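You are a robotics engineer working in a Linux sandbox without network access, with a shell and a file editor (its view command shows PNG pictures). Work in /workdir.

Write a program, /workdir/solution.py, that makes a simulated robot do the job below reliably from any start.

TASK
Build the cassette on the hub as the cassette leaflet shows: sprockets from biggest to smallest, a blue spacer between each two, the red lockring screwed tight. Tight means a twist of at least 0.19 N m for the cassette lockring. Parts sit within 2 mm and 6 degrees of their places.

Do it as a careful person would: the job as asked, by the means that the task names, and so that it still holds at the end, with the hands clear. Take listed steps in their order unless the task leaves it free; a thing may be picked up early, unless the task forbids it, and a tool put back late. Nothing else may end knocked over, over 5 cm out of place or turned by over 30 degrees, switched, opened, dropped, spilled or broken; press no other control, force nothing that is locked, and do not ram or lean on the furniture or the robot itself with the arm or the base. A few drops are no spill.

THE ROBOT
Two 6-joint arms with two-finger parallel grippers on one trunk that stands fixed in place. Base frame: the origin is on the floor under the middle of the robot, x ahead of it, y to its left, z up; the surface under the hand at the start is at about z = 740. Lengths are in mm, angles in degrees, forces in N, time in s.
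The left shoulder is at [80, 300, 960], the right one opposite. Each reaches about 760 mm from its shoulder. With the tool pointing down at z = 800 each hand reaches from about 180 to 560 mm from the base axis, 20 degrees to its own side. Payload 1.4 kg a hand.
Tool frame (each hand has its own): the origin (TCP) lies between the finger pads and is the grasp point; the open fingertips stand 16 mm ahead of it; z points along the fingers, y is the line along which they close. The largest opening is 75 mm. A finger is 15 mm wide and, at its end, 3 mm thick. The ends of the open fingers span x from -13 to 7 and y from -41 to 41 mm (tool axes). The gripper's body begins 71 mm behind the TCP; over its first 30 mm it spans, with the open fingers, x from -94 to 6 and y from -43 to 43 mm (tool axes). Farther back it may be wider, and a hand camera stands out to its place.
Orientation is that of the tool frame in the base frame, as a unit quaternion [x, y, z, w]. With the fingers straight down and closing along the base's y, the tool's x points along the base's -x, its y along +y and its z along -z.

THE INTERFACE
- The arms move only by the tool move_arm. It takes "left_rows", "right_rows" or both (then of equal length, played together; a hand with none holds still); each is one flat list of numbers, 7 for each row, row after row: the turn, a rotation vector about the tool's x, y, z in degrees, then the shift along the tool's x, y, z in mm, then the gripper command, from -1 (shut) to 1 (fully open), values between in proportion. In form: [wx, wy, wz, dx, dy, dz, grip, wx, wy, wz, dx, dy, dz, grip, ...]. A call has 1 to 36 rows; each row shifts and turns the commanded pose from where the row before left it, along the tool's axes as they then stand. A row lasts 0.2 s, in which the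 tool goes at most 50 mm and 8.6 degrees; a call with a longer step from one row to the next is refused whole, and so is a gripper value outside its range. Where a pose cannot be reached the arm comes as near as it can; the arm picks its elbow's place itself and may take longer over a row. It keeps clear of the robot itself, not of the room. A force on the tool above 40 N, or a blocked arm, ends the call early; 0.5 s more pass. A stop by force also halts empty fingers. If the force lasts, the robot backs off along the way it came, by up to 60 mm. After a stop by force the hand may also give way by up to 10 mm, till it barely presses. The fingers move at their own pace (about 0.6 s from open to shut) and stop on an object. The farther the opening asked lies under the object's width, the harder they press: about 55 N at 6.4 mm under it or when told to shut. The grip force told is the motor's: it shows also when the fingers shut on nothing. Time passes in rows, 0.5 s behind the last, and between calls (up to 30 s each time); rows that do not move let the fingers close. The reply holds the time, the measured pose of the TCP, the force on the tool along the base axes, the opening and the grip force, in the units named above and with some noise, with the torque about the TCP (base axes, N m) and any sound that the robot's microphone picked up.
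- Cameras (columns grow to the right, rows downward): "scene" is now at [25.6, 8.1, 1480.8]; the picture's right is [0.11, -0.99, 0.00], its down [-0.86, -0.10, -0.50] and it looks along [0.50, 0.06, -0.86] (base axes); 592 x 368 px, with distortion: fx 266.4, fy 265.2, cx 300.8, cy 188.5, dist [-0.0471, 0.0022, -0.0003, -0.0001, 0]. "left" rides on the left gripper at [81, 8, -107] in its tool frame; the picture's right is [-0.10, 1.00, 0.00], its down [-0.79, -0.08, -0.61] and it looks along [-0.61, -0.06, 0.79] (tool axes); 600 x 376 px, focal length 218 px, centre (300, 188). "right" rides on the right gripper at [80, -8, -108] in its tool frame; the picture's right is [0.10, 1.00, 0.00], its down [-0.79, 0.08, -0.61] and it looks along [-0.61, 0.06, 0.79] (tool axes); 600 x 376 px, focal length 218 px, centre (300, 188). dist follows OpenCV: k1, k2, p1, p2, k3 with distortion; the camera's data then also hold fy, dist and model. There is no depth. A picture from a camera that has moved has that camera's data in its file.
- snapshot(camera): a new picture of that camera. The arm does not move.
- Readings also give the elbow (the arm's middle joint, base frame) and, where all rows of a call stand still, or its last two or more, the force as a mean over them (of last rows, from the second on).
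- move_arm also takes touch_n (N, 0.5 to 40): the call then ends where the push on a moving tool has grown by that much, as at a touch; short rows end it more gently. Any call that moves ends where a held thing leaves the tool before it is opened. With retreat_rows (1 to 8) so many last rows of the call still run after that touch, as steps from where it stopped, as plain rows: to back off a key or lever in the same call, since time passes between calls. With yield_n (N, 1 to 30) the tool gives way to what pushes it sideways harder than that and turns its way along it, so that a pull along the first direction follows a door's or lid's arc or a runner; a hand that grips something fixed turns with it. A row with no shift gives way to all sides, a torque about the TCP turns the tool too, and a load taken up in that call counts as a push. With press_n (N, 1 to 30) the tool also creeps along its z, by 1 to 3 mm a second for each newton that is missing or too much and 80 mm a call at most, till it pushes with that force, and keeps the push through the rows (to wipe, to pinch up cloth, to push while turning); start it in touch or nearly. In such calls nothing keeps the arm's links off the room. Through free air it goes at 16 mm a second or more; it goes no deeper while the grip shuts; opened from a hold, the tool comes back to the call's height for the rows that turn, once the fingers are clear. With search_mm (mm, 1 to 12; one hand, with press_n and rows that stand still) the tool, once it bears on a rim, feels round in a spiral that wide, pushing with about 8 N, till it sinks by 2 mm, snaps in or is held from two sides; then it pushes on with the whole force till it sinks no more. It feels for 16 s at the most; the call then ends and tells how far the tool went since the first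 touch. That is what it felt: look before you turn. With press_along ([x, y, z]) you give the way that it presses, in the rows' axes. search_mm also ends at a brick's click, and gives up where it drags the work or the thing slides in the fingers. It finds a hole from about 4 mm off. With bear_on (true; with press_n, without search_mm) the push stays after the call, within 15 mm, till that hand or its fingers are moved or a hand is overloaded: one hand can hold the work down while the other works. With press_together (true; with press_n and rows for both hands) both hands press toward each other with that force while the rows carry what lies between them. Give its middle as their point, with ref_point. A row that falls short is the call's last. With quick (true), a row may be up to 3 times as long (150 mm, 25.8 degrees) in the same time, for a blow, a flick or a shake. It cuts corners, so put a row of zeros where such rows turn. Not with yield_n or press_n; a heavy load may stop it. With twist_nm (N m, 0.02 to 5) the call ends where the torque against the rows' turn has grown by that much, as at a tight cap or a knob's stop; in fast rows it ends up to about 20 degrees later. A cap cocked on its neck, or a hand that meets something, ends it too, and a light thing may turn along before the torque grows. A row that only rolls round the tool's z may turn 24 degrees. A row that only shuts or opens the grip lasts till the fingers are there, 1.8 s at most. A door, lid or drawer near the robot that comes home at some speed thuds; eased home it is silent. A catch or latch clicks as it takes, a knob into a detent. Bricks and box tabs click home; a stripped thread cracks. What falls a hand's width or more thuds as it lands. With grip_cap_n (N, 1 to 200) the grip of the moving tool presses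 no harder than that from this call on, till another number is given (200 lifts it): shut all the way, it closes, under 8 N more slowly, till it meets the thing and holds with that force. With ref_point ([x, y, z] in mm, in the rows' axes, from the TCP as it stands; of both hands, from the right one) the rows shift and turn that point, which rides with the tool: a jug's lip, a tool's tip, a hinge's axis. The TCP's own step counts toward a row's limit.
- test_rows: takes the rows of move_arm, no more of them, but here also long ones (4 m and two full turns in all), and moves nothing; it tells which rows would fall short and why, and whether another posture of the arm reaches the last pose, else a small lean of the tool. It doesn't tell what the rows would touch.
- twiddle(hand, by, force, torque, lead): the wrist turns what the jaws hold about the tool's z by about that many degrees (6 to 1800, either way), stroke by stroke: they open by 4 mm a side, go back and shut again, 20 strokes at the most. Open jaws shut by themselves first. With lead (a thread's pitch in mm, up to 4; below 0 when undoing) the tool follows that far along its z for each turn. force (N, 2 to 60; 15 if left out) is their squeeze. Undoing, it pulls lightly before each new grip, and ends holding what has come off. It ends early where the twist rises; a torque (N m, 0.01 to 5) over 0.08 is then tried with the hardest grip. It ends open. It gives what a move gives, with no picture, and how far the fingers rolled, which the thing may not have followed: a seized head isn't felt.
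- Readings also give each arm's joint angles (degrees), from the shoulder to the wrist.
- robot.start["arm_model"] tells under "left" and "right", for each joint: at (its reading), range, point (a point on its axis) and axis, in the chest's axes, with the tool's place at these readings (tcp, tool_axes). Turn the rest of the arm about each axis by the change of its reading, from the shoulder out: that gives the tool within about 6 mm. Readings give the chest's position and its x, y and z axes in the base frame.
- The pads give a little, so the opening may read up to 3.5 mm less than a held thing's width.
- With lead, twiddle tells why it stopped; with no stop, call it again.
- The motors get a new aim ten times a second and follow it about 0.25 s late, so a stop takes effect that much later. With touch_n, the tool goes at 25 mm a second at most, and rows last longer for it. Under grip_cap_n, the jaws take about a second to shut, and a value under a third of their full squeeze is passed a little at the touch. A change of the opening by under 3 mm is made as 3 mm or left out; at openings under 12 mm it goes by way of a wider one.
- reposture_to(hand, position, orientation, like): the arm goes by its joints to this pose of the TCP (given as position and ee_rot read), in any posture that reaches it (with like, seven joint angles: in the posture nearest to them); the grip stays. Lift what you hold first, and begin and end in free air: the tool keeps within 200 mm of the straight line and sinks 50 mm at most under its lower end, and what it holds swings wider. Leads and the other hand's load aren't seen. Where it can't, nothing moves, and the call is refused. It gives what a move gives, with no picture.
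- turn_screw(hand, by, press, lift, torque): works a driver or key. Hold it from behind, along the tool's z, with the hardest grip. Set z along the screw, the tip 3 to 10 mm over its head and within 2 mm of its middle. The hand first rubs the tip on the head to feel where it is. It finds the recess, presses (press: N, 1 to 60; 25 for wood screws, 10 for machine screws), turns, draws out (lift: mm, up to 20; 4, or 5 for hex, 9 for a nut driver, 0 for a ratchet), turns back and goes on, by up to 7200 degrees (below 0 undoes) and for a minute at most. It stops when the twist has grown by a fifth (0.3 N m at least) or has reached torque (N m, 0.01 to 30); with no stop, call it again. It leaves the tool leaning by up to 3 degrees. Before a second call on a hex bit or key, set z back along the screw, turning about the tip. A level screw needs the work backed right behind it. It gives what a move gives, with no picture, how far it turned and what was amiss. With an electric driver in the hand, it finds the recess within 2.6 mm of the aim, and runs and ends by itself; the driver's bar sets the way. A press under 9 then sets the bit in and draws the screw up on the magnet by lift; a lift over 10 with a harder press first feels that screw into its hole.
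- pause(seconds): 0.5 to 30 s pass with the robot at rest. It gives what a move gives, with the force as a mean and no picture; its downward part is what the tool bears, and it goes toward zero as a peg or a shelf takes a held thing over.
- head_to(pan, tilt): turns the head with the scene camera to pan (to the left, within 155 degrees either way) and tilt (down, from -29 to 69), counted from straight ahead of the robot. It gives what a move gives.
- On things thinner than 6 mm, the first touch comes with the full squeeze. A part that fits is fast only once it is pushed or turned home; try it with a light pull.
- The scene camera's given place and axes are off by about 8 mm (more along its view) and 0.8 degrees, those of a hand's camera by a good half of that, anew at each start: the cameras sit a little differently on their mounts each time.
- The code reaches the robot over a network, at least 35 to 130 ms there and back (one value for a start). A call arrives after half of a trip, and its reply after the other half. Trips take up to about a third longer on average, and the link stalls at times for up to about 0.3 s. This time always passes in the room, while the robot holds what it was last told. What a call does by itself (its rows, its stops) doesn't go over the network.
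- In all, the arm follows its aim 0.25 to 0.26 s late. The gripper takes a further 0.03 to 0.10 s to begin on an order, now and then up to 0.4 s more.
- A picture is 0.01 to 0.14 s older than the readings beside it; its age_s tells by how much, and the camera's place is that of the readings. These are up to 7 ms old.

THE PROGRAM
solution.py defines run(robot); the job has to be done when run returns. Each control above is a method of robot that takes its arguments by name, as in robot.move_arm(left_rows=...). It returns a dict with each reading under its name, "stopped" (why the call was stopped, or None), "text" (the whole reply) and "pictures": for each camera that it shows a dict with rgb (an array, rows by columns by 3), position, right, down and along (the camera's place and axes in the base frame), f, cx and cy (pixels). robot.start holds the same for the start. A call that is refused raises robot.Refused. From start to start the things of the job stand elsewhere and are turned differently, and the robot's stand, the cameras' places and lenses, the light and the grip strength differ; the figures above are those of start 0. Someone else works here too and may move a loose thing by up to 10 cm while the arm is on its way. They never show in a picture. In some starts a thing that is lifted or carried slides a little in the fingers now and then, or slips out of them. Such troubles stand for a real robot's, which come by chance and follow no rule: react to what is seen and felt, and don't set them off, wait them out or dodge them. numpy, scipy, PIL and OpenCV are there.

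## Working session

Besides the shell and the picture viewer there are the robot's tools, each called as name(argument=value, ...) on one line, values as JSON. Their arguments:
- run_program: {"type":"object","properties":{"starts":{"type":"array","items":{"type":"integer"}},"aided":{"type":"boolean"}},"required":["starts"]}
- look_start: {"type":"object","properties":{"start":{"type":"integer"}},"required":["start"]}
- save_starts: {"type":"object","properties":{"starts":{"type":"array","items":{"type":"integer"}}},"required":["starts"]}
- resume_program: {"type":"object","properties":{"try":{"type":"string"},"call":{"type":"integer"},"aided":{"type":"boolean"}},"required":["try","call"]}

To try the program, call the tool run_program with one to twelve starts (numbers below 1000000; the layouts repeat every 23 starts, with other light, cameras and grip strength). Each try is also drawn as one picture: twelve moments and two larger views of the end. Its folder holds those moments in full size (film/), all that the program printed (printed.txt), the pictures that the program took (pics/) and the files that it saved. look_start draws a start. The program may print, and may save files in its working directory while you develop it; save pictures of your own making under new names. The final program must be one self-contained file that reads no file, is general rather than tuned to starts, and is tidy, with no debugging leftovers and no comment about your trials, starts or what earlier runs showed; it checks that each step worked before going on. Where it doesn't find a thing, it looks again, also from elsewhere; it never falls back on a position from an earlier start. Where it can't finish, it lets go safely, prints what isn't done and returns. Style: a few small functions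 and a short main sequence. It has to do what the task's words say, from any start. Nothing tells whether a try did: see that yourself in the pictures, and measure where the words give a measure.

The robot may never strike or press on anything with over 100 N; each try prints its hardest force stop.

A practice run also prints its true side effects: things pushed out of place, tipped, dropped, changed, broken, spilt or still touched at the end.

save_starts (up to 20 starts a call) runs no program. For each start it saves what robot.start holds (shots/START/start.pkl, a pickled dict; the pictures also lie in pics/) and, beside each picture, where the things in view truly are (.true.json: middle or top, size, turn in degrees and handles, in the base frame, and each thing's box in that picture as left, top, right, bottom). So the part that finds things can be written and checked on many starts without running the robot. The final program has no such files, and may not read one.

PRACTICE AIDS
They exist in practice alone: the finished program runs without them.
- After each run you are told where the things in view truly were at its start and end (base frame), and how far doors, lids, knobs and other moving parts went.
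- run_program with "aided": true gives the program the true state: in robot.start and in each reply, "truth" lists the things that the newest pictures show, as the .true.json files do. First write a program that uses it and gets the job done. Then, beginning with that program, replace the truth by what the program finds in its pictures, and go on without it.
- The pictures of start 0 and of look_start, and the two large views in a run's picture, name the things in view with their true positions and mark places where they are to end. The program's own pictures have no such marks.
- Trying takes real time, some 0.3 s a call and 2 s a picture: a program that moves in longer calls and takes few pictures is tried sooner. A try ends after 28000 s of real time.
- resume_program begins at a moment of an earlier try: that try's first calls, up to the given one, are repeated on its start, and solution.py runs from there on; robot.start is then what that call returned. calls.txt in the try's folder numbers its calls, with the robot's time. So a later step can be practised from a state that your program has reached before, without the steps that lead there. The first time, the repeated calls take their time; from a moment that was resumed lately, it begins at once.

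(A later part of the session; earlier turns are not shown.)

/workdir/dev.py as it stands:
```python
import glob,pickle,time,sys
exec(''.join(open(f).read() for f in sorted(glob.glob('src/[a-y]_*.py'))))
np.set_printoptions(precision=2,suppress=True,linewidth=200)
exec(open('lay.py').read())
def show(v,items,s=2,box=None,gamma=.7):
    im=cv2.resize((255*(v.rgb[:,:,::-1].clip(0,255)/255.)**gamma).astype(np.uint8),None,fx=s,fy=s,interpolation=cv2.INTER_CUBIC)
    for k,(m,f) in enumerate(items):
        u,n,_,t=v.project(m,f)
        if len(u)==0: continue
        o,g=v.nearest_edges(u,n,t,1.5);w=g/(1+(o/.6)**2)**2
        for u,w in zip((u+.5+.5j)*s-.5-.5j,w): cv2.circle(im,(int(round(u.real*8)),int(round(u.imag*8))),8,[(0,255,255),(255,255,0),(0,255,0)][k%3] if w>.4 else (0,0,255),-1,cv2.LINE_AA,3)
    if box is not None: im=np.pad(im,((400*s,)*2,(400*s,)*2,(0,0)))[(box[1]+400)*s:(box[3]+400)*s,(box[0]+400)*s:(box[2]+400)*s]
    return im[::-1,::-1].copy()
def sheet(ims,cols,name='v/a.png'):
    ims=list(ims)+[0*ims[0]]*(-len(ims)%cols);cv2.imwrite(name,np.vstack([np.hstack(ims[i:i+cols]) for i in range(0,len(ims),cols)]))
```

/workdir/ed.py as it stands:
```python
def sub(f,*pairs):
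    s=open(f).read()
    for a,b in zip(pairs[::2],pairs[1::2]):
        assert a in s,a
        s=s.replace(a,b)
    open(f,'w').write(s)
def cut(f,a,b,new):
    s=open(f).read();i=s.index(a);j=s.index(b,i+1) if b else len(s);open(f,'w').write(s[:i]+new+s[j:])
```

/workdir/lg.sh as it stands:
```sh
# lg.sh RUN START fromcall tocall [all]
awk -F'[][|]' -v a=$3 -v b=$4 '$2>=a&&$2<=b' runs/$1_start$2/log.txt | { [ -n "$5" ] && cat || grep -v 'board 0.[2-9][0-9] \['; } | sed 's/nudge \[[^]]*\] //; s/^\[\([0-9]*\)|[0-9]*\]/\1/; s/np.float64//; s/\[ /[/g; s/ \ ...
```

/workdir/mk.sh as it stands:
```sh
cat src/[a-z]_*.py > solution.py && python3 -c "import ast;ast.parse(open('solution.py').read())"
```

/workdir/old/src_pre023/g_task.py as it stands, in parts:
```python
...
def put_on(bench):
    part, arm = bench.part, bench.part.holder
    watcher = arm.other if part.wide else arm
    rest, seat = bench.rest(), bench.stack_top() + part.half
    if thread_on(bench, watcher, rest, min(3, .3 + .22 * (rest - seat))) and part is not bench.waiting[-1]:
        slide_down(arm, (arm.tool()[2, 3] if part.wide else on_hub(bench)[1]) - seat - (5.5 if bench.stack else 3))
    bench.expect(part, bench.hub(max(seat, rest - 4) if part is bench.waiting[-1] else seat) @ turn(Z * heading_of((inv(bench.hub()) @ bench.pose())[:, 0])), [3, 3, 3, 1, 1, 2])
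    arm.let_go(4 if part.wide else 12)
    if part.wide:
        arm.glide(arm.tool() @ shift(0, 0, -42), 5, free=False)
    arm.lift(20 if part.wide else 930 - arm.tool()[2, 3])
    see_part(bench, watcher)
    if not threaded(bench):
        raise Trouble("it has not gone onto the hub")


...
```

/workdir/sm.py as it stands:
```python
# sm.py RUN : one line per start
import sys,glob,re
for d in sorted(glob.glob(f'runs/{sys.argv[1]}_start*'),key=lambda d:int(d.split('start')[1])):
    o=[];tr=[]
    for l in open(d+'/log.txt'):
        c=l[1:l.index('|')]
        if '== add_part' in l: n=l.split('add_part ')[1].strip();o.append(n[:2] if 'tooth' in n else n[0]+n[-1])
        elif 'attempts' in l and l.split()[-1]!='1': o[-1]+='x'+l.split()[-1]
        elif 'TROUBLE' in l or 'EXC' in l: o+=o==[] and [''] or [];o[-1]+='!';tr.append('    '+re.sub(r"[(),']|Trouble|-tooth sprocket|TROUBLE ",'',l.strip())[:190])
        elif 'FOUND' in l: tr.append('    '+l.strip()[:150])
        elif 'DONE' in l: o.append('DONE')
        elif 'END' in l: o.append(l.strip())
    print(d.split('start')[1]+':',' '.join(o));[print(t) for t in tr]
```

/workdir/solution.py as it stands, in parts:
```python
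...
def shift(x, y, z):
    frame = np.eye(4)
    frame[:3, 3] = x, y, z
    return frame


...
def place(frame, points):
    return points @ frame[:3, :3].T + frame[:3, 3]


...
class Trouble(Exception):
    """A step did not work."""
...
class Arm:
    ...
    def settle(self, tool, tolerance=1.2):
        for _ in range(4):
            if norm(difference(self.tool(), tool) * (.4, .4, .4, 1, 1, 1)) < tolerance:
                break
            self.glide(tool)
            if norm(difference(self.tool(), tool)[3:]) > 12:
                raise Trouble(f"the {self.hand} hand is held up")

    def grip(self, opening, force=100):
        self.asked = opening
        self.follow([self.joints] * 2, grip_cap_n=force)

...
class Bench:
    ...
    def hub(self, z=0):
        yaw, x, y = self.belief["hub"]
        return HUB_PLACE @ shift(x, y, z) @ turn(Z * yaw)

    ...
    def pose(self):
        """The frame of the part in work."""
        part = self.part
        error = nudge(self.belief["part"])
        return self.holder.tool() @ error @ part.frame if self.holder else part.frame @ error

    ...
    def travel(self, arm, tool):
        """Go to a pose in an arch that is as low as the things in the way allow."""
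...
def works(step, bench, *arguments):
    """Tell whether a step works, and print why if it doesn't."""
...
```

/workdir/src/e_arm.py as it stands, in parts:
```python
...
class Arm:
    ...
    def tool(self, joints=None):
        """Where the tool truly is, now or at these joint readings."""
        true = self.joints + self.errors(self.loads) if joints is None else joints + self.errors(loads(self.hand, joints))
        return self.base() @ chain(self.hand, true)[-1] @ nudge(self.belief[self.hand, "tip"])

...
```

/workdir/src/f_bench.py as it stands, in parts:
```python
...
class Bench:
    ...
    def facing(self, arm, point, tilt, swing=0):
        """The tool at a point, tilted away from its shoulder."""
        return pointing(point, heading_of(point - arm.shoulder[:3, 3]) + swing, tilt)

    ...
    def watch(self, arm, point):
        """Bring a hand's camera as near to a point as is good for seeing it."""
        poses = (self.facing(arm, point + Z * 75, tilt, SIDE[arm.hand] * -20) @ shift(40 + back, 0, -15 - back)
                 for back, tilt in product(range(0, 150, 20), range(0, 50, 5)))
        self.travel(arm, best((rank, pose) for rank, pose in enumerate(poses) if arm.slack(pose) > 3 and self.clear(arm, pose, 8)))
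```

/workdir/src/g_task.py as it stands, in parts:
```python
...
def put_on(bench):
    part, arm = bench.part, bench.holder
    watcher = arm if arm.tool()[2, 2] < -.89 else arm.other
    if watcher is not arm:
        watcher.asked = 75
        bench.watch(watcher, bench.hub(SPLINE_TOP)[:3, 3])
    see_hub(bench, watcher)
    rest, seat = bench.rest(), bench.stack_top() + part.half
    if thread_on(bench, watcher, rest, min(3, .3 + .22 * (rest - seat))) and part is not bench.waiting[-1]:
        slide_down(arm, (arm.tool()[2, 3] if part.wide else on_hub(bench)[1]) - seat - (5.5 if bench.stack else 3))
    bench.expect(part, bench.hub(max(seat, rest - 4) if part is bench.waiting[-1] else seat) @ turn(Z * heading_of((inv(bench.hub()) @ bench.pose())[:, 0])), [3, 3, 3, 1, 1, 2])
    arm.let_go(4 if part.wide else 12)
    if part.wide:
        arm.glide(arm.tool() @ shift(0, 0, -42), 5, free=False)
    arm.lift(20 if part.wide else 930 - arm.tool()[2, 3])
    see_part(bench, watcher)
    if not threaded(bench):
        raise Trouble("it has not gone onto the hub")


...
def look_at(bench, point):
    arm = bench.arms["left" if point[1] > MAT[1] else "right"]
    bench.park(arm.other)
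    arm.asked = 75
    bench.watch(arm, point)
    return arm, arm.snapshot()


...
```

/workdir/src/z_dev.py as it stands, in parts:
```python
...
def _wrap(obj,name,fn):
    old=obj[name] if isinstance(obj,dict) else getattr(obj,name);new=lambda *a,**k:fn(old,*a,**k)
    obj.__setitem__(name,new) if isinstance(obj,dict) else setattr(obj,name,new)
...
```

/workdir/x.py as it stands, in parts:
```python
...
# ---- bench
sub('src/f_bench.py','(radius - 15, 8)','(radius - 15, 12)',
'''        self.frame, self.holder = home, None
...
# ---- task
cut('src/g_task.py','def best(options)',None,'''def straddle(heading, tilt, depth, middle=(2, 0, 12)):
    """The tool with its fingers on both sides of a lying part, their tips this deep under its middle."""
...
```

```bash
cd /workdir && python3 - <<'E'
from ed import *
sub('src/g_task.py','''    watcher = arm if arm.tool()[2, 2] < -.89 else arm.other
    if watcher is not arm:
        watcher.asked = 75
''','''    watcher = arm.other if part.wide else arm
    if part.wide:
''','''    arm.asked = 75
    bench.watch(arm, point)''','''    bench.watch(arm, point)''')
sub('src/f_bench.py','''        poses = (self.facing(arm, point + Z * 75''','''        arm.asked = 75
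        poses = (self.facing(arm, point + Z * 75''')
E
sh mk.sh; cat rp.py; grep -n 'TROUBLE' runs/022_start13/log.txt runs/022_start8/log.txt runs/022_start4/log.txt runs/022_start10/log.txt| cut -c1-90; cat ov.py
```

```text
# rp.py TAG RUN starts.. : replay perception on a recorded run
from dev import *
import dev,re,os
dev.log=lambda *a:None
cv2.setNumThreads(1)
def load(d,n):
    class U(pickle.Unpickler):
        def persistent_load(s,n): return getattr(dev,n)
    return U(open(f'{d}/state{n}.pkl','rb')).load()
def pic(d,n): return dict(rgb=cv2.imread(f'{d}/p{n:04d}.png')[:,:,::-1],f=F,cx=300,cy=188)
F=pickle.load(open('shots/0/start.pkl','rb'))['pictures']['left']['f']
def replay(d,out):
    L=open(d+'/log.txt').read().split('\n');T=pickle.load(open(d+'/trace.pkl','rb'));TC={e['call']:e for e in T}
    i0=next(i for i,l in enumerate(L) if '== step' in l);c0=int(L[i0][1:L[i0].index('|')]);b=load(d,c0);b.waiting=cassette();done=c0;lastpic=0
    if hasattr(b,'stack_up'): b.hub_model=HUB
    for i,l in enumerate(L[i0:-1],i0):
        c=int(l[1:l.index('|')]);w=l.split('] ',1)[1]
        for k in range(done+1,c+1):
            if k in TC: e=TC[k];a=b.arms[e['hand']];a.note(chain(a.hand,e['q'])[-1]);a.opening=e['w'];mover=a
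        done=c
        if w.startswith('== step'):
            p=b.waiting[0];b.expect(p,p.frame,[2,2,4,.5,2,1] if p.wide else [.5,.5,3,2,2,.3]);st='take';first=1
        elif w.startswith('== '): st=w.split()[1]
        elif w.startswith('pic'):
            arm=b.arms['left' if w.split()[1]=='l' else 'right'];view=b.look(arm,pic(d,c))
        elif w.startswith('part') and c!=lastpic:
            lastpic=c;sp=c-1 in TC and TC[c-1]['rows'] in(19,27) and st=='put_on' and '==' not in L[i-2]
            if sp: b.belief.loosen('part',SLIP/3)
            if st=='take' and not p.holder and not first: b.belief.loosen('part',[.7,.7,.7,.5,.5,.5] if p.wide else [.2,.2,.7,.5,.5,.1])
            first=0
            for k in range(3):
                ok=b.match(arm,view,p.model,b.pose,.3)
                if ok or not p.holder: break
                b.belief.loosen('part',1.5*SLIP)
            if sp or st=='seated': out.append(dict(d=d,c=c,name=p.name,st=st,ok=ok,pose=inv(b.hub())@b.pose(),cam=(inv(b.hub())@arm.camera())[:3,3],seat=SEAT+sum(1.8 if q.teeth else 2.65 for q in b.stack)+(.9 if p.teeth else 1.325),hub=b.belief['hub']))
        elif w.startswith('grip (0,)') and st=='take':
            held=inv(mover.tool())@b.pose();held[1,3]=float(re.search(r'inhand \[ ?\S+ (\S+)',' '.join(L[i:i+5]))[1]) if p.wide else 0
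            b.expect(p,mover.tool()@held,SLIP+(0,0,4*p.wide,0,0,0),mover)
        elif w.startswith('grip (0,)'): pass
        elif w.startswith('grip') and st=='hand_over': b.expect(p,b.pose(),[3,3,3,2,2,2],b.other(mover))
        elif w.startswith('grip') and st=='put_on':
            b.expect(p,b.hub(b.stack_top()+p.half)@turn(Z*heading_of((inv(b.hub())@b.pose())[:3,0])),[3,3,3,.5,.5,4]);st='seated'
        elif w.startswith(('SEATED','TROUBLE')):
            if st=='put_on' and w[0]=='T': b.expect(p,b.hub(b.stack_top()+p.half)@turn(Z*heading_of((inv(b.hub())@b.pose())[:3,0])),np.ones(6))
            if st in('put_on','seated'):
                if hasattr(b,'stack_up'): b.stack_up()
                else: b.stack.append(b.waiting.pop(0))
            else: b.waiting.pop(0);b.expect(p,shift(0,0,0),np.ones(6))
            st=''
            if len(b.waiting)==1: break
    return b
if __name__=='__main__':
    exec(os.environ.get('X',''),vars(dev))
    for s in sys.argv[3:]:
        out=[];replay(f'runs/{sys.argv[2]}_start{s}',out);pickle.dump(out,open(f'v/rp_{sys.argv[1]}_{s}.pkl','wb'))
runs/022_start13/log.txt:119:[99|168] TROUBLE 25-tooth sprocket [('step', 947), ('hand_ove
runs/022_start13/log.txt:689:[668|951] TROUBLE 13-tooth sprocket [('step', 948), ('put_on'
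runs/022_start8/log.txt:185:[162|270] TROUBLE spacer 2 [('step', 948), ('put_on', 891), ('
runs/022_start8/log.txt:239:[213|355] TROUBLE 23-tooth sprocket [('step', 948), ('put_on',
runs/022_start8/log.txt:271:[241|408] TROUBLE spacer 3 [('step', 948), ('put_on', 891), ('
runs/022_start8/log.txt:294:[263|449] TROUBLE 21-tooth sprocket [('step', 947), ('hand_ove
runs/022_start8/log.txt:333:[301|506] TROUBLE spacer 4 [('step', 948), ('put_on', 904)] Tr
runs/022_start4/log.txt:280:[238|394] TROUBLE 21-tooth sprocket [('step', 947), ('hand_ove
runs/022_start4/log.txt:698:[675|1011] TROUBLE 13-tooth sprocket [('step', 948), ('put_on'
runs/022_start10/log.txt:275:[238|394] TROUBLE 21-tooth sprocket [('step', 946), ('take', 
runs/022_start10/log.txt:571:[527|828] TROUBLE spacer 7 [('step', 948), ('put_on', 891), (
runs/022_start10/log.txt:637:[625|957] TROUBLE 14-tooth sprocket [('step', 948), ('put_on'
runs/022_start10/log.txt:704:[728|1086] TROUBLE spacer 8 [('step', 948), ('put_on', 891), 
runs/022_start10/log.txt:771:[828|1226] TROUBLE 13-tooth sprocket [('step', 948), ('put_on
# ov.py RUNDIR SCALE HALF n n n ... : overlays; HALF=0 whole picture, else crop round the last fitted thing
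from dev import *
d=sys.argv[1];s=int(sys.argv[2]);half=int(sys.argv[3]);I=pickle.load(open(d+'/fits.pkl','rb'));ims=[]
for a in sys.argv[4:]:
    n=int(a.rstrip('r'));v=View(dict(rgb=cv2.imread(f'{d}/p{n:04d}.png')[:,:,::-1],f=217.6,cx=300,cy=188));it=[(np.float64(i[1]),i[3]) for i in I if i[0]==n and len(i[1])];box=None
    if half: c=v.pixel(place(it[-1][1],it[-1][0][:,:3].mean(0)));x,y=int(np.clip(c.real,0,600)),int(np.clip(c.imag,0,376));box=(x-half,y-half*3//4,x+half,y+half*3//4)
    im=show(v,[] if a[-1]=='r' else it,s,box);cv2.putText(im,a,(4,16),0,.6,(255,255,255),2);ims.append(im)
sheet(ims,max(1,min(len(ims),1400//ims[0].shape[1])))
```

```bash
cd /workdir && cat >> src/z_dev.py <<'E'
_FAULT={}
def _carry(old,b):
    k=next((k for k in _FAULT if b.part.name.startswith(k)),None)
    if k is None: return old(b)
    p=_FAULT.pop(k);a=b.holder;old(b)
    if p[2]>880: a.settle(shift(*(place(b.hub(),np.array(p))-b.pose()[:3,3]))@a.tool())
    else: b.travel(a,shift(*(p-b.pose()[:3,3]))@a.tool())
    a.grip(75);raise Trouble('injected')
_wrap(globals(),'carry',_carry)
def _faulty(keep,**faults):
    def f(b):
        _FAULT.update({k[1:].replace('_',' '):v for k,v in faults.items()});w=b.waiting
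        b.waiting=[w[i] for i in keep]+[p for i,p in enumerate(w) if i not in keep]
        for p in b.waiting[:len(keep)]:
            if not works(add_part,b,p): works(free_hands,b);works(set_down,b);b.waiting.pop(0)
    return f
E
cat > src/z_modes.py <<'E'
_MODES={0:_faulty([0,1,2],_28=(-270,-20,840),_spacer_1=(-250,-300,790),_25=(0,0,906)),
3:_faulty([0,1,4,3],_28=(3,2,908),_spacer_1=(8,5,910),_23=(-110,-330,850),_spacer_2=(-45,-130,800)),
9:_faulty([12,16,14],_15=(-250,100,790),_13=(-60,50,800),_14=(6,-6,910)),
7:_faulty([6,8,10],_21=(-260,-250,840),_19=(-100,120,850),_17=(25,0,915))}
E
sh mk.sh; python3 -m pyflakes solution.py 2>/dev/null | head
```

```text
(no output)
```

run_program(starts=[9])

```text
start 9: the program ran to its end; ended at 869 s after 358 calls; force stops 0; side effects: none; picture: runs/023_start9/film.png
truly, at the start (base frame, mm): twenty-eight tooth sprocket middle [585.0, 165.0, 811.0], turned -87.0 degrees; cassette spacer middle [523.0, -83.0, 763.0], turned -87.0 degrees; twenty-five tooth sprocket middle [571.0, 413.0, 805.0], turned -87.0 degrees; cassette spacer middle [527.0, -158.0, 763.0], turned -87.0 degrees; twenty-three tooth sprocket middle [611.0, -293.0, 801.0], turned -87.0 degrees; cassette spacer middle [531.0, -233.0, 763.0], turned -87.0 degrees; twenty-one tooth sprocket middle [597.0, -52.0, 797.0], turned -87.0 degrees; cassette spacer middle [536.0, -308.0, 763.0], turned -87.0 degrees; nineteen tooth sprocket middle [578.0, 291.0, 793.0], turned -87.0 degrees; cassette spacer middle [448.0, -88.0, 763.0], turned -87.0 degrees; seventeen tooth sprocket middle [604.0, -170.0, 789.0], turned -87.0 degrees; cassette spacer middle [452.0, -162.0, 763.0], turned -87.0 degrees; fifteen tooth sprocket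 middle [462.0, 333.0, 763.0], turned 18.0 degrees; cassette spacer middle [457.0, -237.0, 763.0], turned -87.0 degrees; fourteen tooth sprocket middle [457.0, 424.0, 763.0], turned 11.0 degrees; cassette spacer middle [461.0, -312.0, 763.0], turned -87.0 degrees
truly, at the end (base frame, mm): twenty-eight tooth sprocket middle [585.0, 165.0, 811.0], turned -87.0 degrees; cassette spacer middle [523.0, -83.0, 763.0], turned -87.0 degrees; twenty-five tooth sprocket middle [571.0, 413.0, 805.0], turned -87.0 degrees; cassette spacer middle [527.0, -158.0, 763.0], turned -87.0 degrees; twenty-three tooth sprocket middle [611.0, -293.0, 801.0], turned -87.0 degrees; cassette spacer middle [531.0, -233.0, 763.0], turned -87.0 degrees; twenty-one tooth sprocket middle [599.0, -53.0, 797.0], turned -103.0 degrees; cassette spacer middle [536.0, -308.0, 763.0], turned -87.0 degrees; nineteen tooth sprocket middle [578.0, 291.0, 793.0], turned -87.0 degrees; cassette spacer middle [448.0, -88.0, 763.0], turned -87.0 degrees; seventeen tooth sprocket middle [604.0, -170.0, 789.0], turned -87.0 degrees; cassette spacer middle [452.0, -162.0, 763.0], turned -87.0 degrees; fifteen tooth sprocket middle [330.0, 250.0, 741.0], turned -7.0 degrees; cassette spacer middle [457.0, -237.0, 763.0], turned -87.0 degrees; fourteen tooth sprocket middle [466.0, 44.0, 852.0], turned -87.0 degrees; cassette spacer middle [461.0, -312.0, 763.0], turned -87.0 degrees
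15-tooth sprocket: injected
15-tooth sprocket: no hand reaches there
15-tooth sprocket: no hand reaches there
15-tooth sprocket: no hand reaches there
15-tooth sprocket: no hand reaches there
15-tooth sprocket: no hand reaches there
15-tooth sprocket: no hand reaches there
15-tooth sprocket: it could not be fitted
13-tooth sprocket: injected
14-tooth sprocket: injected
14-tooth sprocket: no hand reaches there
14-tooth sprocket: the fingers missed it
14-tooth sprocket: no hand reaches there
14-tooth sprocket: the hub is not to be seen
The cassette is built and its lockring is tight.
```

```bash
cd /workdir && python3 sm.py 023; sh lg.sh 023 9 0 60; echo ...; grep -n "== add_part" runs/023_start9/log.txt
```

```text
9: 15!!!!!!!! 13!x2 14!!!!! DONE [358|869] END real 1085 cpu 310
    [27|53] 15 [fit_part 1204 _carry 1349] injected
    [35|73] FOUND 0.5598740698553769 [ 113.4 -157.2 761.1] [31.5 0. ]
    [35|73] 15 [fit_part 1202 take 886 best 600] no hand reaches there
    [48|116] FOUND 0.5699959973747968 [ 113.4 -158.6 760.5] [30.9 0.3]
    [48|116] 15 [fit_part 1202 take 886 best 600] no hand reaches there
    [56|140] FOUND 0.6971367577840751 [110.3 444.6 757.2] [22.8 -4.7]
    [56|140] 15 [fit_part 1202 take 886 best 600] no hand reaches there
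    [77|211] FOUND 0.6135431314886258 [108.9 441.4 760.6] [27.3 -5. ]
    [77|211] 15 [fit_part 1202 take 886 best 600] no hand reaches there
    [82|225] FOUND 0.8562225086199646 [126.9 152. 745.5] [26.4 -1.3]
    [82|225] 15 [fit_part 1202 take 886 best 600] no hand reaches there
    [89|239] FOUND 0.8348113743903705 [127. 151.7 745.9] [26.1 -1. ]
    [89|239] 15 [fit_part 1202 take 886 best 600] no hand reaches there
    [89|239] 15 [add_part 1237] it could not be fitted
    [111|273] 13 [fit_part 1204 _carry 1349] injected
    [138|370] FOUND 0.6267424537000065 [-61.1 48.9 754.5] [0.6 0.4]
    [199|450] 14 [fit_part 1204 _carry 1349] injected
    [223|540] FOUND 0.6375012365909314 [ -29.7 -169.8 763. ] [-16. 10.5]
    [223|540] 14 [fit_part 1202 take 886 best 600] no hand reaches there
    [246|635] FOUND 0.6143107477972319 [ -30. -169.9 763.2] [-16.1 10.6]
    [261|659] 14 [fit_part 1202 take 901] the fingers missed it
    [276|710] FOUND 0.6589552497672286 [ -30.3 -170.5 763.9] [-16. 10.5]
    [276|710] 14 [fit_part 1202 take 886 best 600] no hand reaches there
    [289|767] FOUND 0.6019207521594365 [ -30.5 -254.8 762.8] [-15.9 10.5]
    [309|806] 14 [fit_part 1207 put_on 1025 see_hub 881] the hub is not to be seen
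1 scan None 0.41946697 [604.6 165.9] 3.0000000000000004
1 travel l rise 0 11
3 travel l rise 0 9
5 travel l rise 0 12
7 travel r rise 0 10
9 travel r rise 0 9
11 travel r rise 0 12
13 == add_part 15-tooth sprocket
13 plan left [-20. 0.] depth 5.5 [4.4 36.3 93.7 31.9 -0.2 6.5]
13 travel r rise 0 10
14 travel l rise 0 7
16 part 0.68 at [-113.9 173.5 763.] tilt [0.1 -0.1] phase -14.9
17 settle l 1 [0.2 -0.6 -0.2]
18 part 0.67 at [-114. 173.4 763.2] tilt [0. -0.1] phase -15.0
19 settle l 1 [-0.2 -0.5 -0.1]
20 part 0.68 at [-114.2 173.5 763.4] tilt [0.1 -0.2] phase -14.9
21 grip (0,) -> 65.1 57.1 q [4. 36. 94. 31. 0. 6.]
22 lifted [-0.8 0.3 30.] 65.1
23 part 0.63 at [-114.6 173.4 793.1] tilt [0.4 -0.2] phase -14.8 inhand [1.2 0.1 11.] [-0.1 -0.3 -0.]
23 == carry 15-tooth sprocket
23 travel l rise 40 19
25 part 0.58 ONHUB [1.4 1.3 919.6] tilt [-0.4 -0.2] phase -0.5 inhand [1.4 0.1 10.8] [0. -0.2 0.1]
25 travel l rise 40 29
27 grip (75,) -> 75.0 0.1 q [-11. 10. 126. 26. -4. 16.]
27 TROUBLE 15-tooth sprocket [('fit_part', 1204), ('_carry', 1349)] Trouble('injected')
27 == regroup 15-tooth sprocket
30 scan None 0.425356 [603.7 163.2] 3.5000000000000004
30 travel l rise 0 9
32 sighting 0.8741573198287754 [110. -155. 753.6] [21.3 -12.9]
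32 travel l rise 0 10
33 travel r rise 0 22
35 FOUND 0.5598740698553769 [113.4 -157.2 761.1] [31.5 0.]
35 TROUBLE 15-tooth sprocket [('fit_part', 1202), ('take', 886), ('best', 600)] Trouble('no hand reaches there')
35 == regroup 15-tooth sprocket
38 scan None 0.50059074 [603.4 167.1] 3.5000000000000004
38 travel r rise 0 5
40 sighting 0.8586310168471732 [-134.7 445. 746.7] [0.9 11.7]
40 travel r rise 0 24
41 travel l rise 0 21
43 not 0.001671015959918104 [-135.1 444.6 745.9] [1.5 12.2]
43 travel l rise 0 21
44 travel r rise 0 23
46 sighting 0.7087289085581628 [113.4 -158.6 760.3] [37. -0.7]
46 travel r rise 0 8
48 FOUND 0.5699959973747968 [113.4 -158.6 760.5] [30.9 0.3]
48 TROUBLE 15-tooth sprocket [('fit_part', 1202), ('take', 886), ('best', 600)] Trouble('no hand reaches there')
48 == regroup 15-tooth sprocket
51 scan None 0.49025577 [603.2 171.1] 3.5000000000000004
51 travel r rise 0 6
53 sighting 0.9050757278368253 [110. 445. 746.2] [0.7 11.6]
53 travel r rise 0 24
54 travel l rise 0 25
56 pic56 l board 0.00 FAIL [0. 0. 0.] hub 0.00 FAIL [-0.1 0.7 1.1]
56 FOUND 0.6971367577840751 [110.3 444.6 757.2] [22.8 -4.7]
56 TROUBLE 15-tooth sprocket [('fit_part', 1202), ('take', 886), ('best', 600)] Trouble('no hand reaches there')
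56 == regroup 15-tooth sprocket
57 scan None 0.505214 [603.4 167.1] 3.5000000000000004
57 travel l rise 0 6
59 pic59 l board 0.00 FAIL [0. 0. 0.] hub 0.00 FAIL [-0.1 0.7 1.1]
59 sighting 0.7300390335835154 [86.6 226.4 774.4] [32. -2.2]
59 travel l rise 20 11
...
14:[13|23] == add_part 15-tooth sprocket
125:[91|243] == add_part 13-tooth sprocket
229:[181|424] == add_part 14-tooth sprocket
```

```bash
cd /workdir && python3 ov.py runs/023_start9 1 0 32r 35r 223r 289r 138r 309; grep -n "sighting\|FOUND\| not \|TROUBLE\|plan" runs/023_start9/log.txt | sed -n '42,200p' | cut -c1-120
```

```text
183:[138|370] FOUND 0.6267424537000065 [-61.1 48.9 754.5] [0.6 0.4]
184:[138|370] plan left [-30. 0.] depth 3.0 [-12.3 42.8 86. 23.4 3.8 -4.2]
230:[181|424] plan left [-20. 0.] depth 5.5 [16.6 38.1 90. 33.6 3.9 -3.6]
250:[199|450] TROUBLE 14-tooth sprocket [('fit_part', 1204), ('_carry', 1349)] Trouble('injected')
256:[205|464] sighting 0.8131798633218977 [-319.9 440. 788.6] [ 1.7 19. ]
260:[208|480] not 0.05471034458570311 [-317.9 443.7 792.2] [ 2.7 16. ]
264:[211|490] sighting 0.8133409127493088 [-305. 435. 758.6] [-2.6 20.7]
268:[214|506] not 0.001345485482761281 [-305.3 433.6 757.2] [-2.6 21.4]
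271:[216|512] sighting 0.8053619877273892 [-149. -510. 762.2] [ -0.2 -23.6]
275:[219|528] not 0.0954576792819135 [-152.9 -515.7 770.9] [ -6.1 -20.7]
278:[221|532] sighting 0.5952944055090877 [ -27.7 -168.2 759.8] [-16.6 8.8]
281:[223|540] FOUND 0.6375012365909314 [ -29.7 -169.8 763. ] [-16. 10.5]
282:[223|540] TROUBLE 14-tooth sprocket [('fit_part', 1202), ('take', 886), ('best', 600)] Trouble('no hand reaches ther
287:[228|554] sighting 0.8897759079967817 [-144.9 405. 761.9] [ 0.2 15.7]
291:[231|570] not 0.0018517161642628377 [-145.4 405.6 761.2] [ 0.2 15.3]
295:[234|581] sighting 0.8664636829784981 [-319.2 440.1 789.5] [ 0.4 18.8]
299:[237|599] not 0.06016150033816874 [-316.5 443.4 792.7] [ 1.1 15.9]
302:[239|606] sighting 0.7967056719217102 [-149.7 -510. 762.2] [ -0.1 -23.8]
306:[242|621] not 0.084838788768126 [-154.3 -513. 768.7] [ 4.9 -15.9]
309:[244|626] sighting 0.6345258356306843 [ -30.4 -170.6 764. ] [-16.3 10.6]
312:[246|635] FOUND 0.6143107477972319 [ -30. -169.9 763.2] [-16.1 10.6]
313:[246|635] plan right [-40. 0.] depth 3.0 [ 27.7 72.1 24.1 68.3 24.4 -85.4]
325:[261|659] TROUBLE 14-tooth sprocket [('fit_part', 1202), ('take', 901)] Trouble('the fingers missed it')
331:[268|669] sighting 0.8832198617537151 [-150.1 405. 761.4] [-0.6 15.2]
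335:[271|686] not 0.0014384147261850653 [-151. 404.2 760.3] [-1.1 14.6]
338:[273|692] sighting 0.5050384763421083 [ -29.4 -169.9 762.6] [-15.7 10.1]
342:[276|710] FOUND 0.6589552497672286 [ -30.3 -170.5 763.9] [-16. 10.5]
343:[276|710] TROUBLE 14-tooth sprocket [('fit_part', 1202), ('take', 886), ('best', 600)] Trouble('no hand reaches ther
348:[281|725] sighting 0.8944286711600633 [ -0.1 395. 741.6] [ 0.3 14.9]
352:[284|743] not 0.17500445191531533 [ 8.3 396.7 749.9] [-8.3 22.1]
355:[286|749] sighting 0.3423731647083429 [ -21.8 -262.7 749.8] [-14.9 14.6]
359:[289|767] FOUND 0.6019207521594365 [ -30.5 -254.8 762.8] [-15.9 10.5]
360:[289|767] plan left [-25. 0.] depth 3.0 [-34.5 57.9 59.8 23.5 17.7 -34.6]
387:[309|806] TROUBLE 14-tooth sprocket [('fit_part', 1207), ('put_on', 1025), ('see_hub', 881)] Trouble('the hub is not
```

View /workdir/v/a.png

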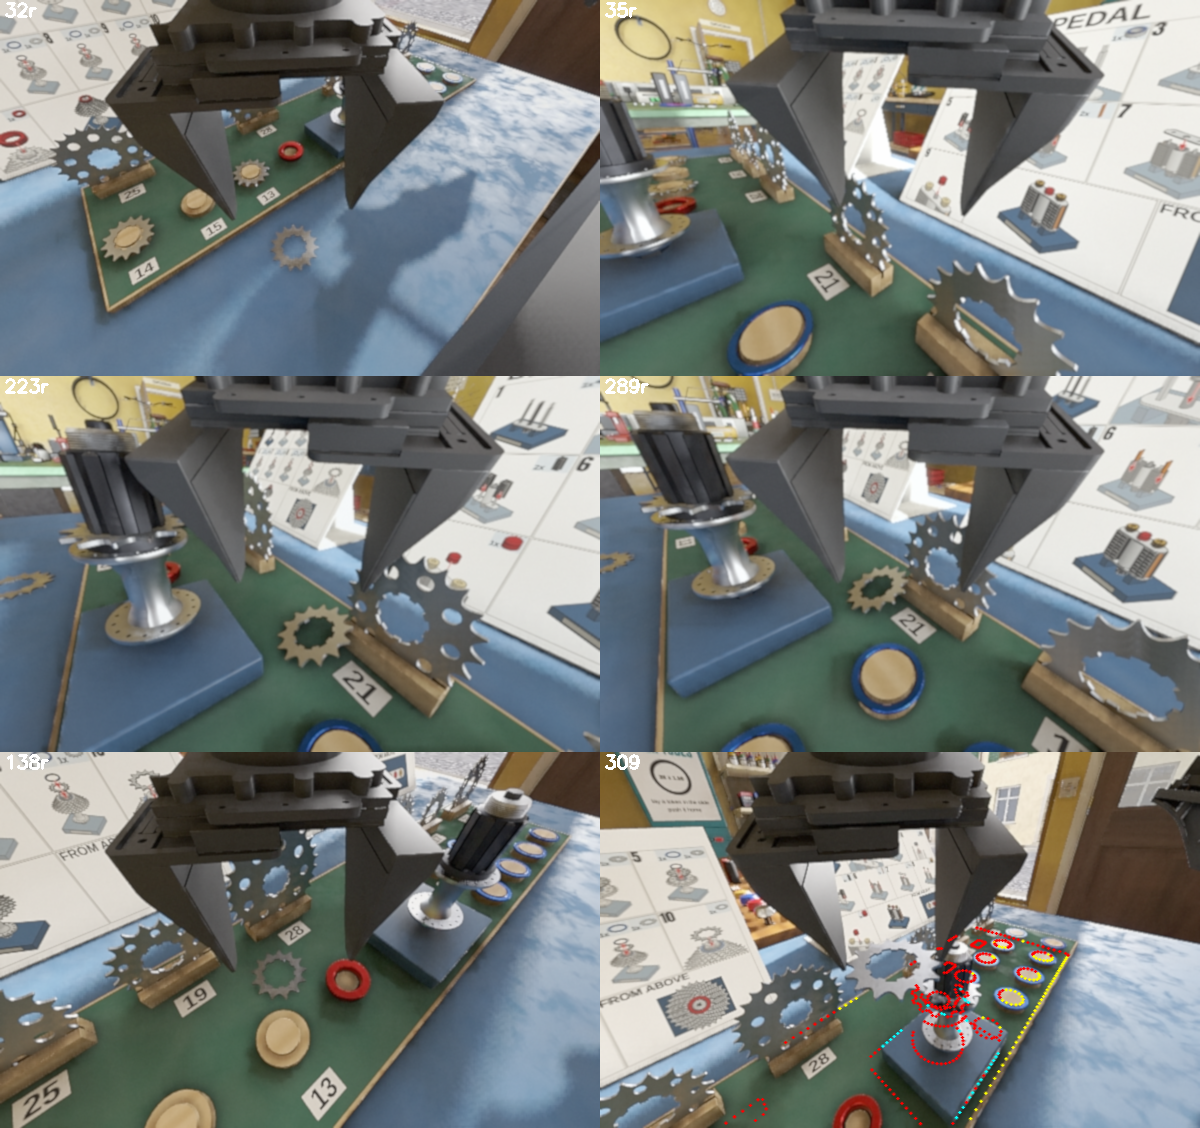

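```bash
cd /workdir && grep scan runs/023_start9/log.txt | cut -c1-70; sh lg.sh 023 9 138 181; sh lg.sh 023 9 246 262
```

```text
[1|0] scan None 0.41946697 [604.6 165.9] 3.0000000000000004
[30|56] scan None 0.425356 [603.7 163.2] 3.5000000000000004
[38|78] scan None 0.50059074 [603.4 167.1] 3.5000000000000004
[51|120] scan None 0.49025577 [603.2 171.1] 3.5000000000000004
[57|140] scan None 0.505214 [603.4 167.1] 3.5000000000000004
[78|211] scan None 0.50592303 [603.4 167.1] 3.5000000000000004
[85|229] scan None 0.50648475 [603.4 167.1] 3.5000000000000004
[114|275] scan None 0.48662004 [603.7 163.2] 3.5000000000000004
[202|453] scan None 0.4257385 [603.7 163.2] 3.5000000000000004
[226|551] scan None 0.41806453 [603.2 171.1] 3.5000000000000004
[266|664] scan None 0.39973 [603.2 171.1] 3.5000000000000004
[279|722] scan None 0.41996023 [598.3 251. ] 3.5000000000000004
[310|806] scan None 0.50098073 [603.4 167.1] 3.5000000000000004
138 FOUND 0.6267424537000065 [-61.1 48.9 754.5] [0.6 0.4]
138 plan left [-30. 0.] depth 3.0 [-12.3 42.8 86. 23.4 3.8 -4.2]
138 travel l rise 0 15
140 part 0.62 at [-61.5 48.1 753.7] tilt [0.3 -0.1] phase 0.3
141 settle l 1 [-0.3 0.4 -0.5]
142 part 0.60 at [-61.5 48.2 753.5] tilt [0.3 -0.1] phase 0.2
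146 settle l 4 [1.8 0.1 2.9]
147 part 0.61 at [-61.3 48.3 753.4] tilt [0.4 -0.] phase 0.2
151 settle l 4 [2. 0.1 3.6]
152 grip (0,) -> 56.7 56.7 q [-12. 42. 86. 23. 4. -4.]
153 lifted [-0.6 0.1 29.3] 56.7
154 part 0.53 at [-62.7 48.3 782.5] tilt [0.6 -0.2] phase 0.1 inhand [7.4 -0. 15.4] [-0. -0.3 0.1]
154 == carry 13-tooth sprocket
154 travel l rise 40 12
156 part 0.62 ONHUB [2.5 -1. 917.4] tilt [-0.1 0.2] phase 0.1 inhand [7.1 -0.1 15.9] [0.1 -0.4 0.1]
156 == put_on 13-tooth sprocket
158 part 0.62 ONHUB [2.7 -1.3 917.2] tilt [-0.1 0.2] phase -0.0 inhand [7. -0.1 16.1] [0.1 -0.4 0.1]
159 settle l 1 [-0.5 0.5 -0.2]
160 part 0.66 ONHUB [-0.6 0.4 901.3] tilt [-0. -0.1] phase 0.2 inhand [6.9 -0. 16.1] [-0. -0.5 0.]
164 settle l 4 [-0.8 -0.5 -2.]
165 part 0.64 ONHUB [-1. -1.3 889.5] tilt [0.3 -0.2] phase -0.1 inhand [6.9 -0. 16.1] [-0. -0.4 0.]
168 settle l 3 [-0.7 -0.6 0.1]
169 spiral
170 part 0.61 ONHUB [-0.2 0.3 887.5] tilt [1.6 -1.9] phase 0.0 inhand [7.1 -0. 15.6] [0.1 2.2 -0.]
173 settle l 3 [0.3 -0.6 0.6]
174 part 0.59 ONHUB [-0. -0.4 891.1] tilt [0.3 -0.4] phase 0.2 inhand [7.1 -0. 15.7] [0.1 2.5 -0.1]
175 spiral
176 part 0.52 ONHUB [-1.4 1.8 877.1] tilt [2.3 -2.8] phase -0.1 inhand [7.3 -0. 15.3] [0.3 5.1 0.1]
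176 force 56.9 attempts 2
177 down [-0.3 -0.6 -0.6]
179 grip (68.7,) -> 68.8 0.0 q [-31. 33. 77. 40. -7. 14.]
181 part 0.54 ONHUB [-0.4 0.8 849.3] tilt [0.2 0.1] phase 0.0
181 SEATED -0.10
181 == add_part 14-tooth sprocket
181 plan left [-20. 0.] depth 5.5 [16.6 38.1 90. 33.6 3.9 -3.6]
181 travel l rise 0 16
246 FOUND 0.6143107477972319 [-30. -169.9 763.2] [-16.1 10.6]
246 plan right [-40. 0.] depth 3.0 [27.7 72.1 24.1 68.3 24.4 -85.4]
246 travel r rise 60 16
248 part 0.60 at [-30.3 -169.7 762.5] tilt [-15.9 10.6] phase 6.6
250 settle r 2 [-0.3 -0.3 1.9]
251 part 0.47 at [-30.3 -169.8 762.7] tilt [-15.8 10.6] phase 6.6
255 settle r 4 [-0.6 1. 6.2]
256 part 0.48 at [-30.2 -170. 762.8] tilt [-15.8 10.7] phase 6.5
260 settle r 4 [-0.7 1.1 5.8]
261 grip (0,) -> 0.0 43.5 q [27. 73. 22. 68. 26. -86.]
261 TROUBLE 14-tooth sprocket [('fit_part', 1202), ('take', 901)] Trouble('the fingers missed it')
261 == regroup 14-tooth sprocket
```

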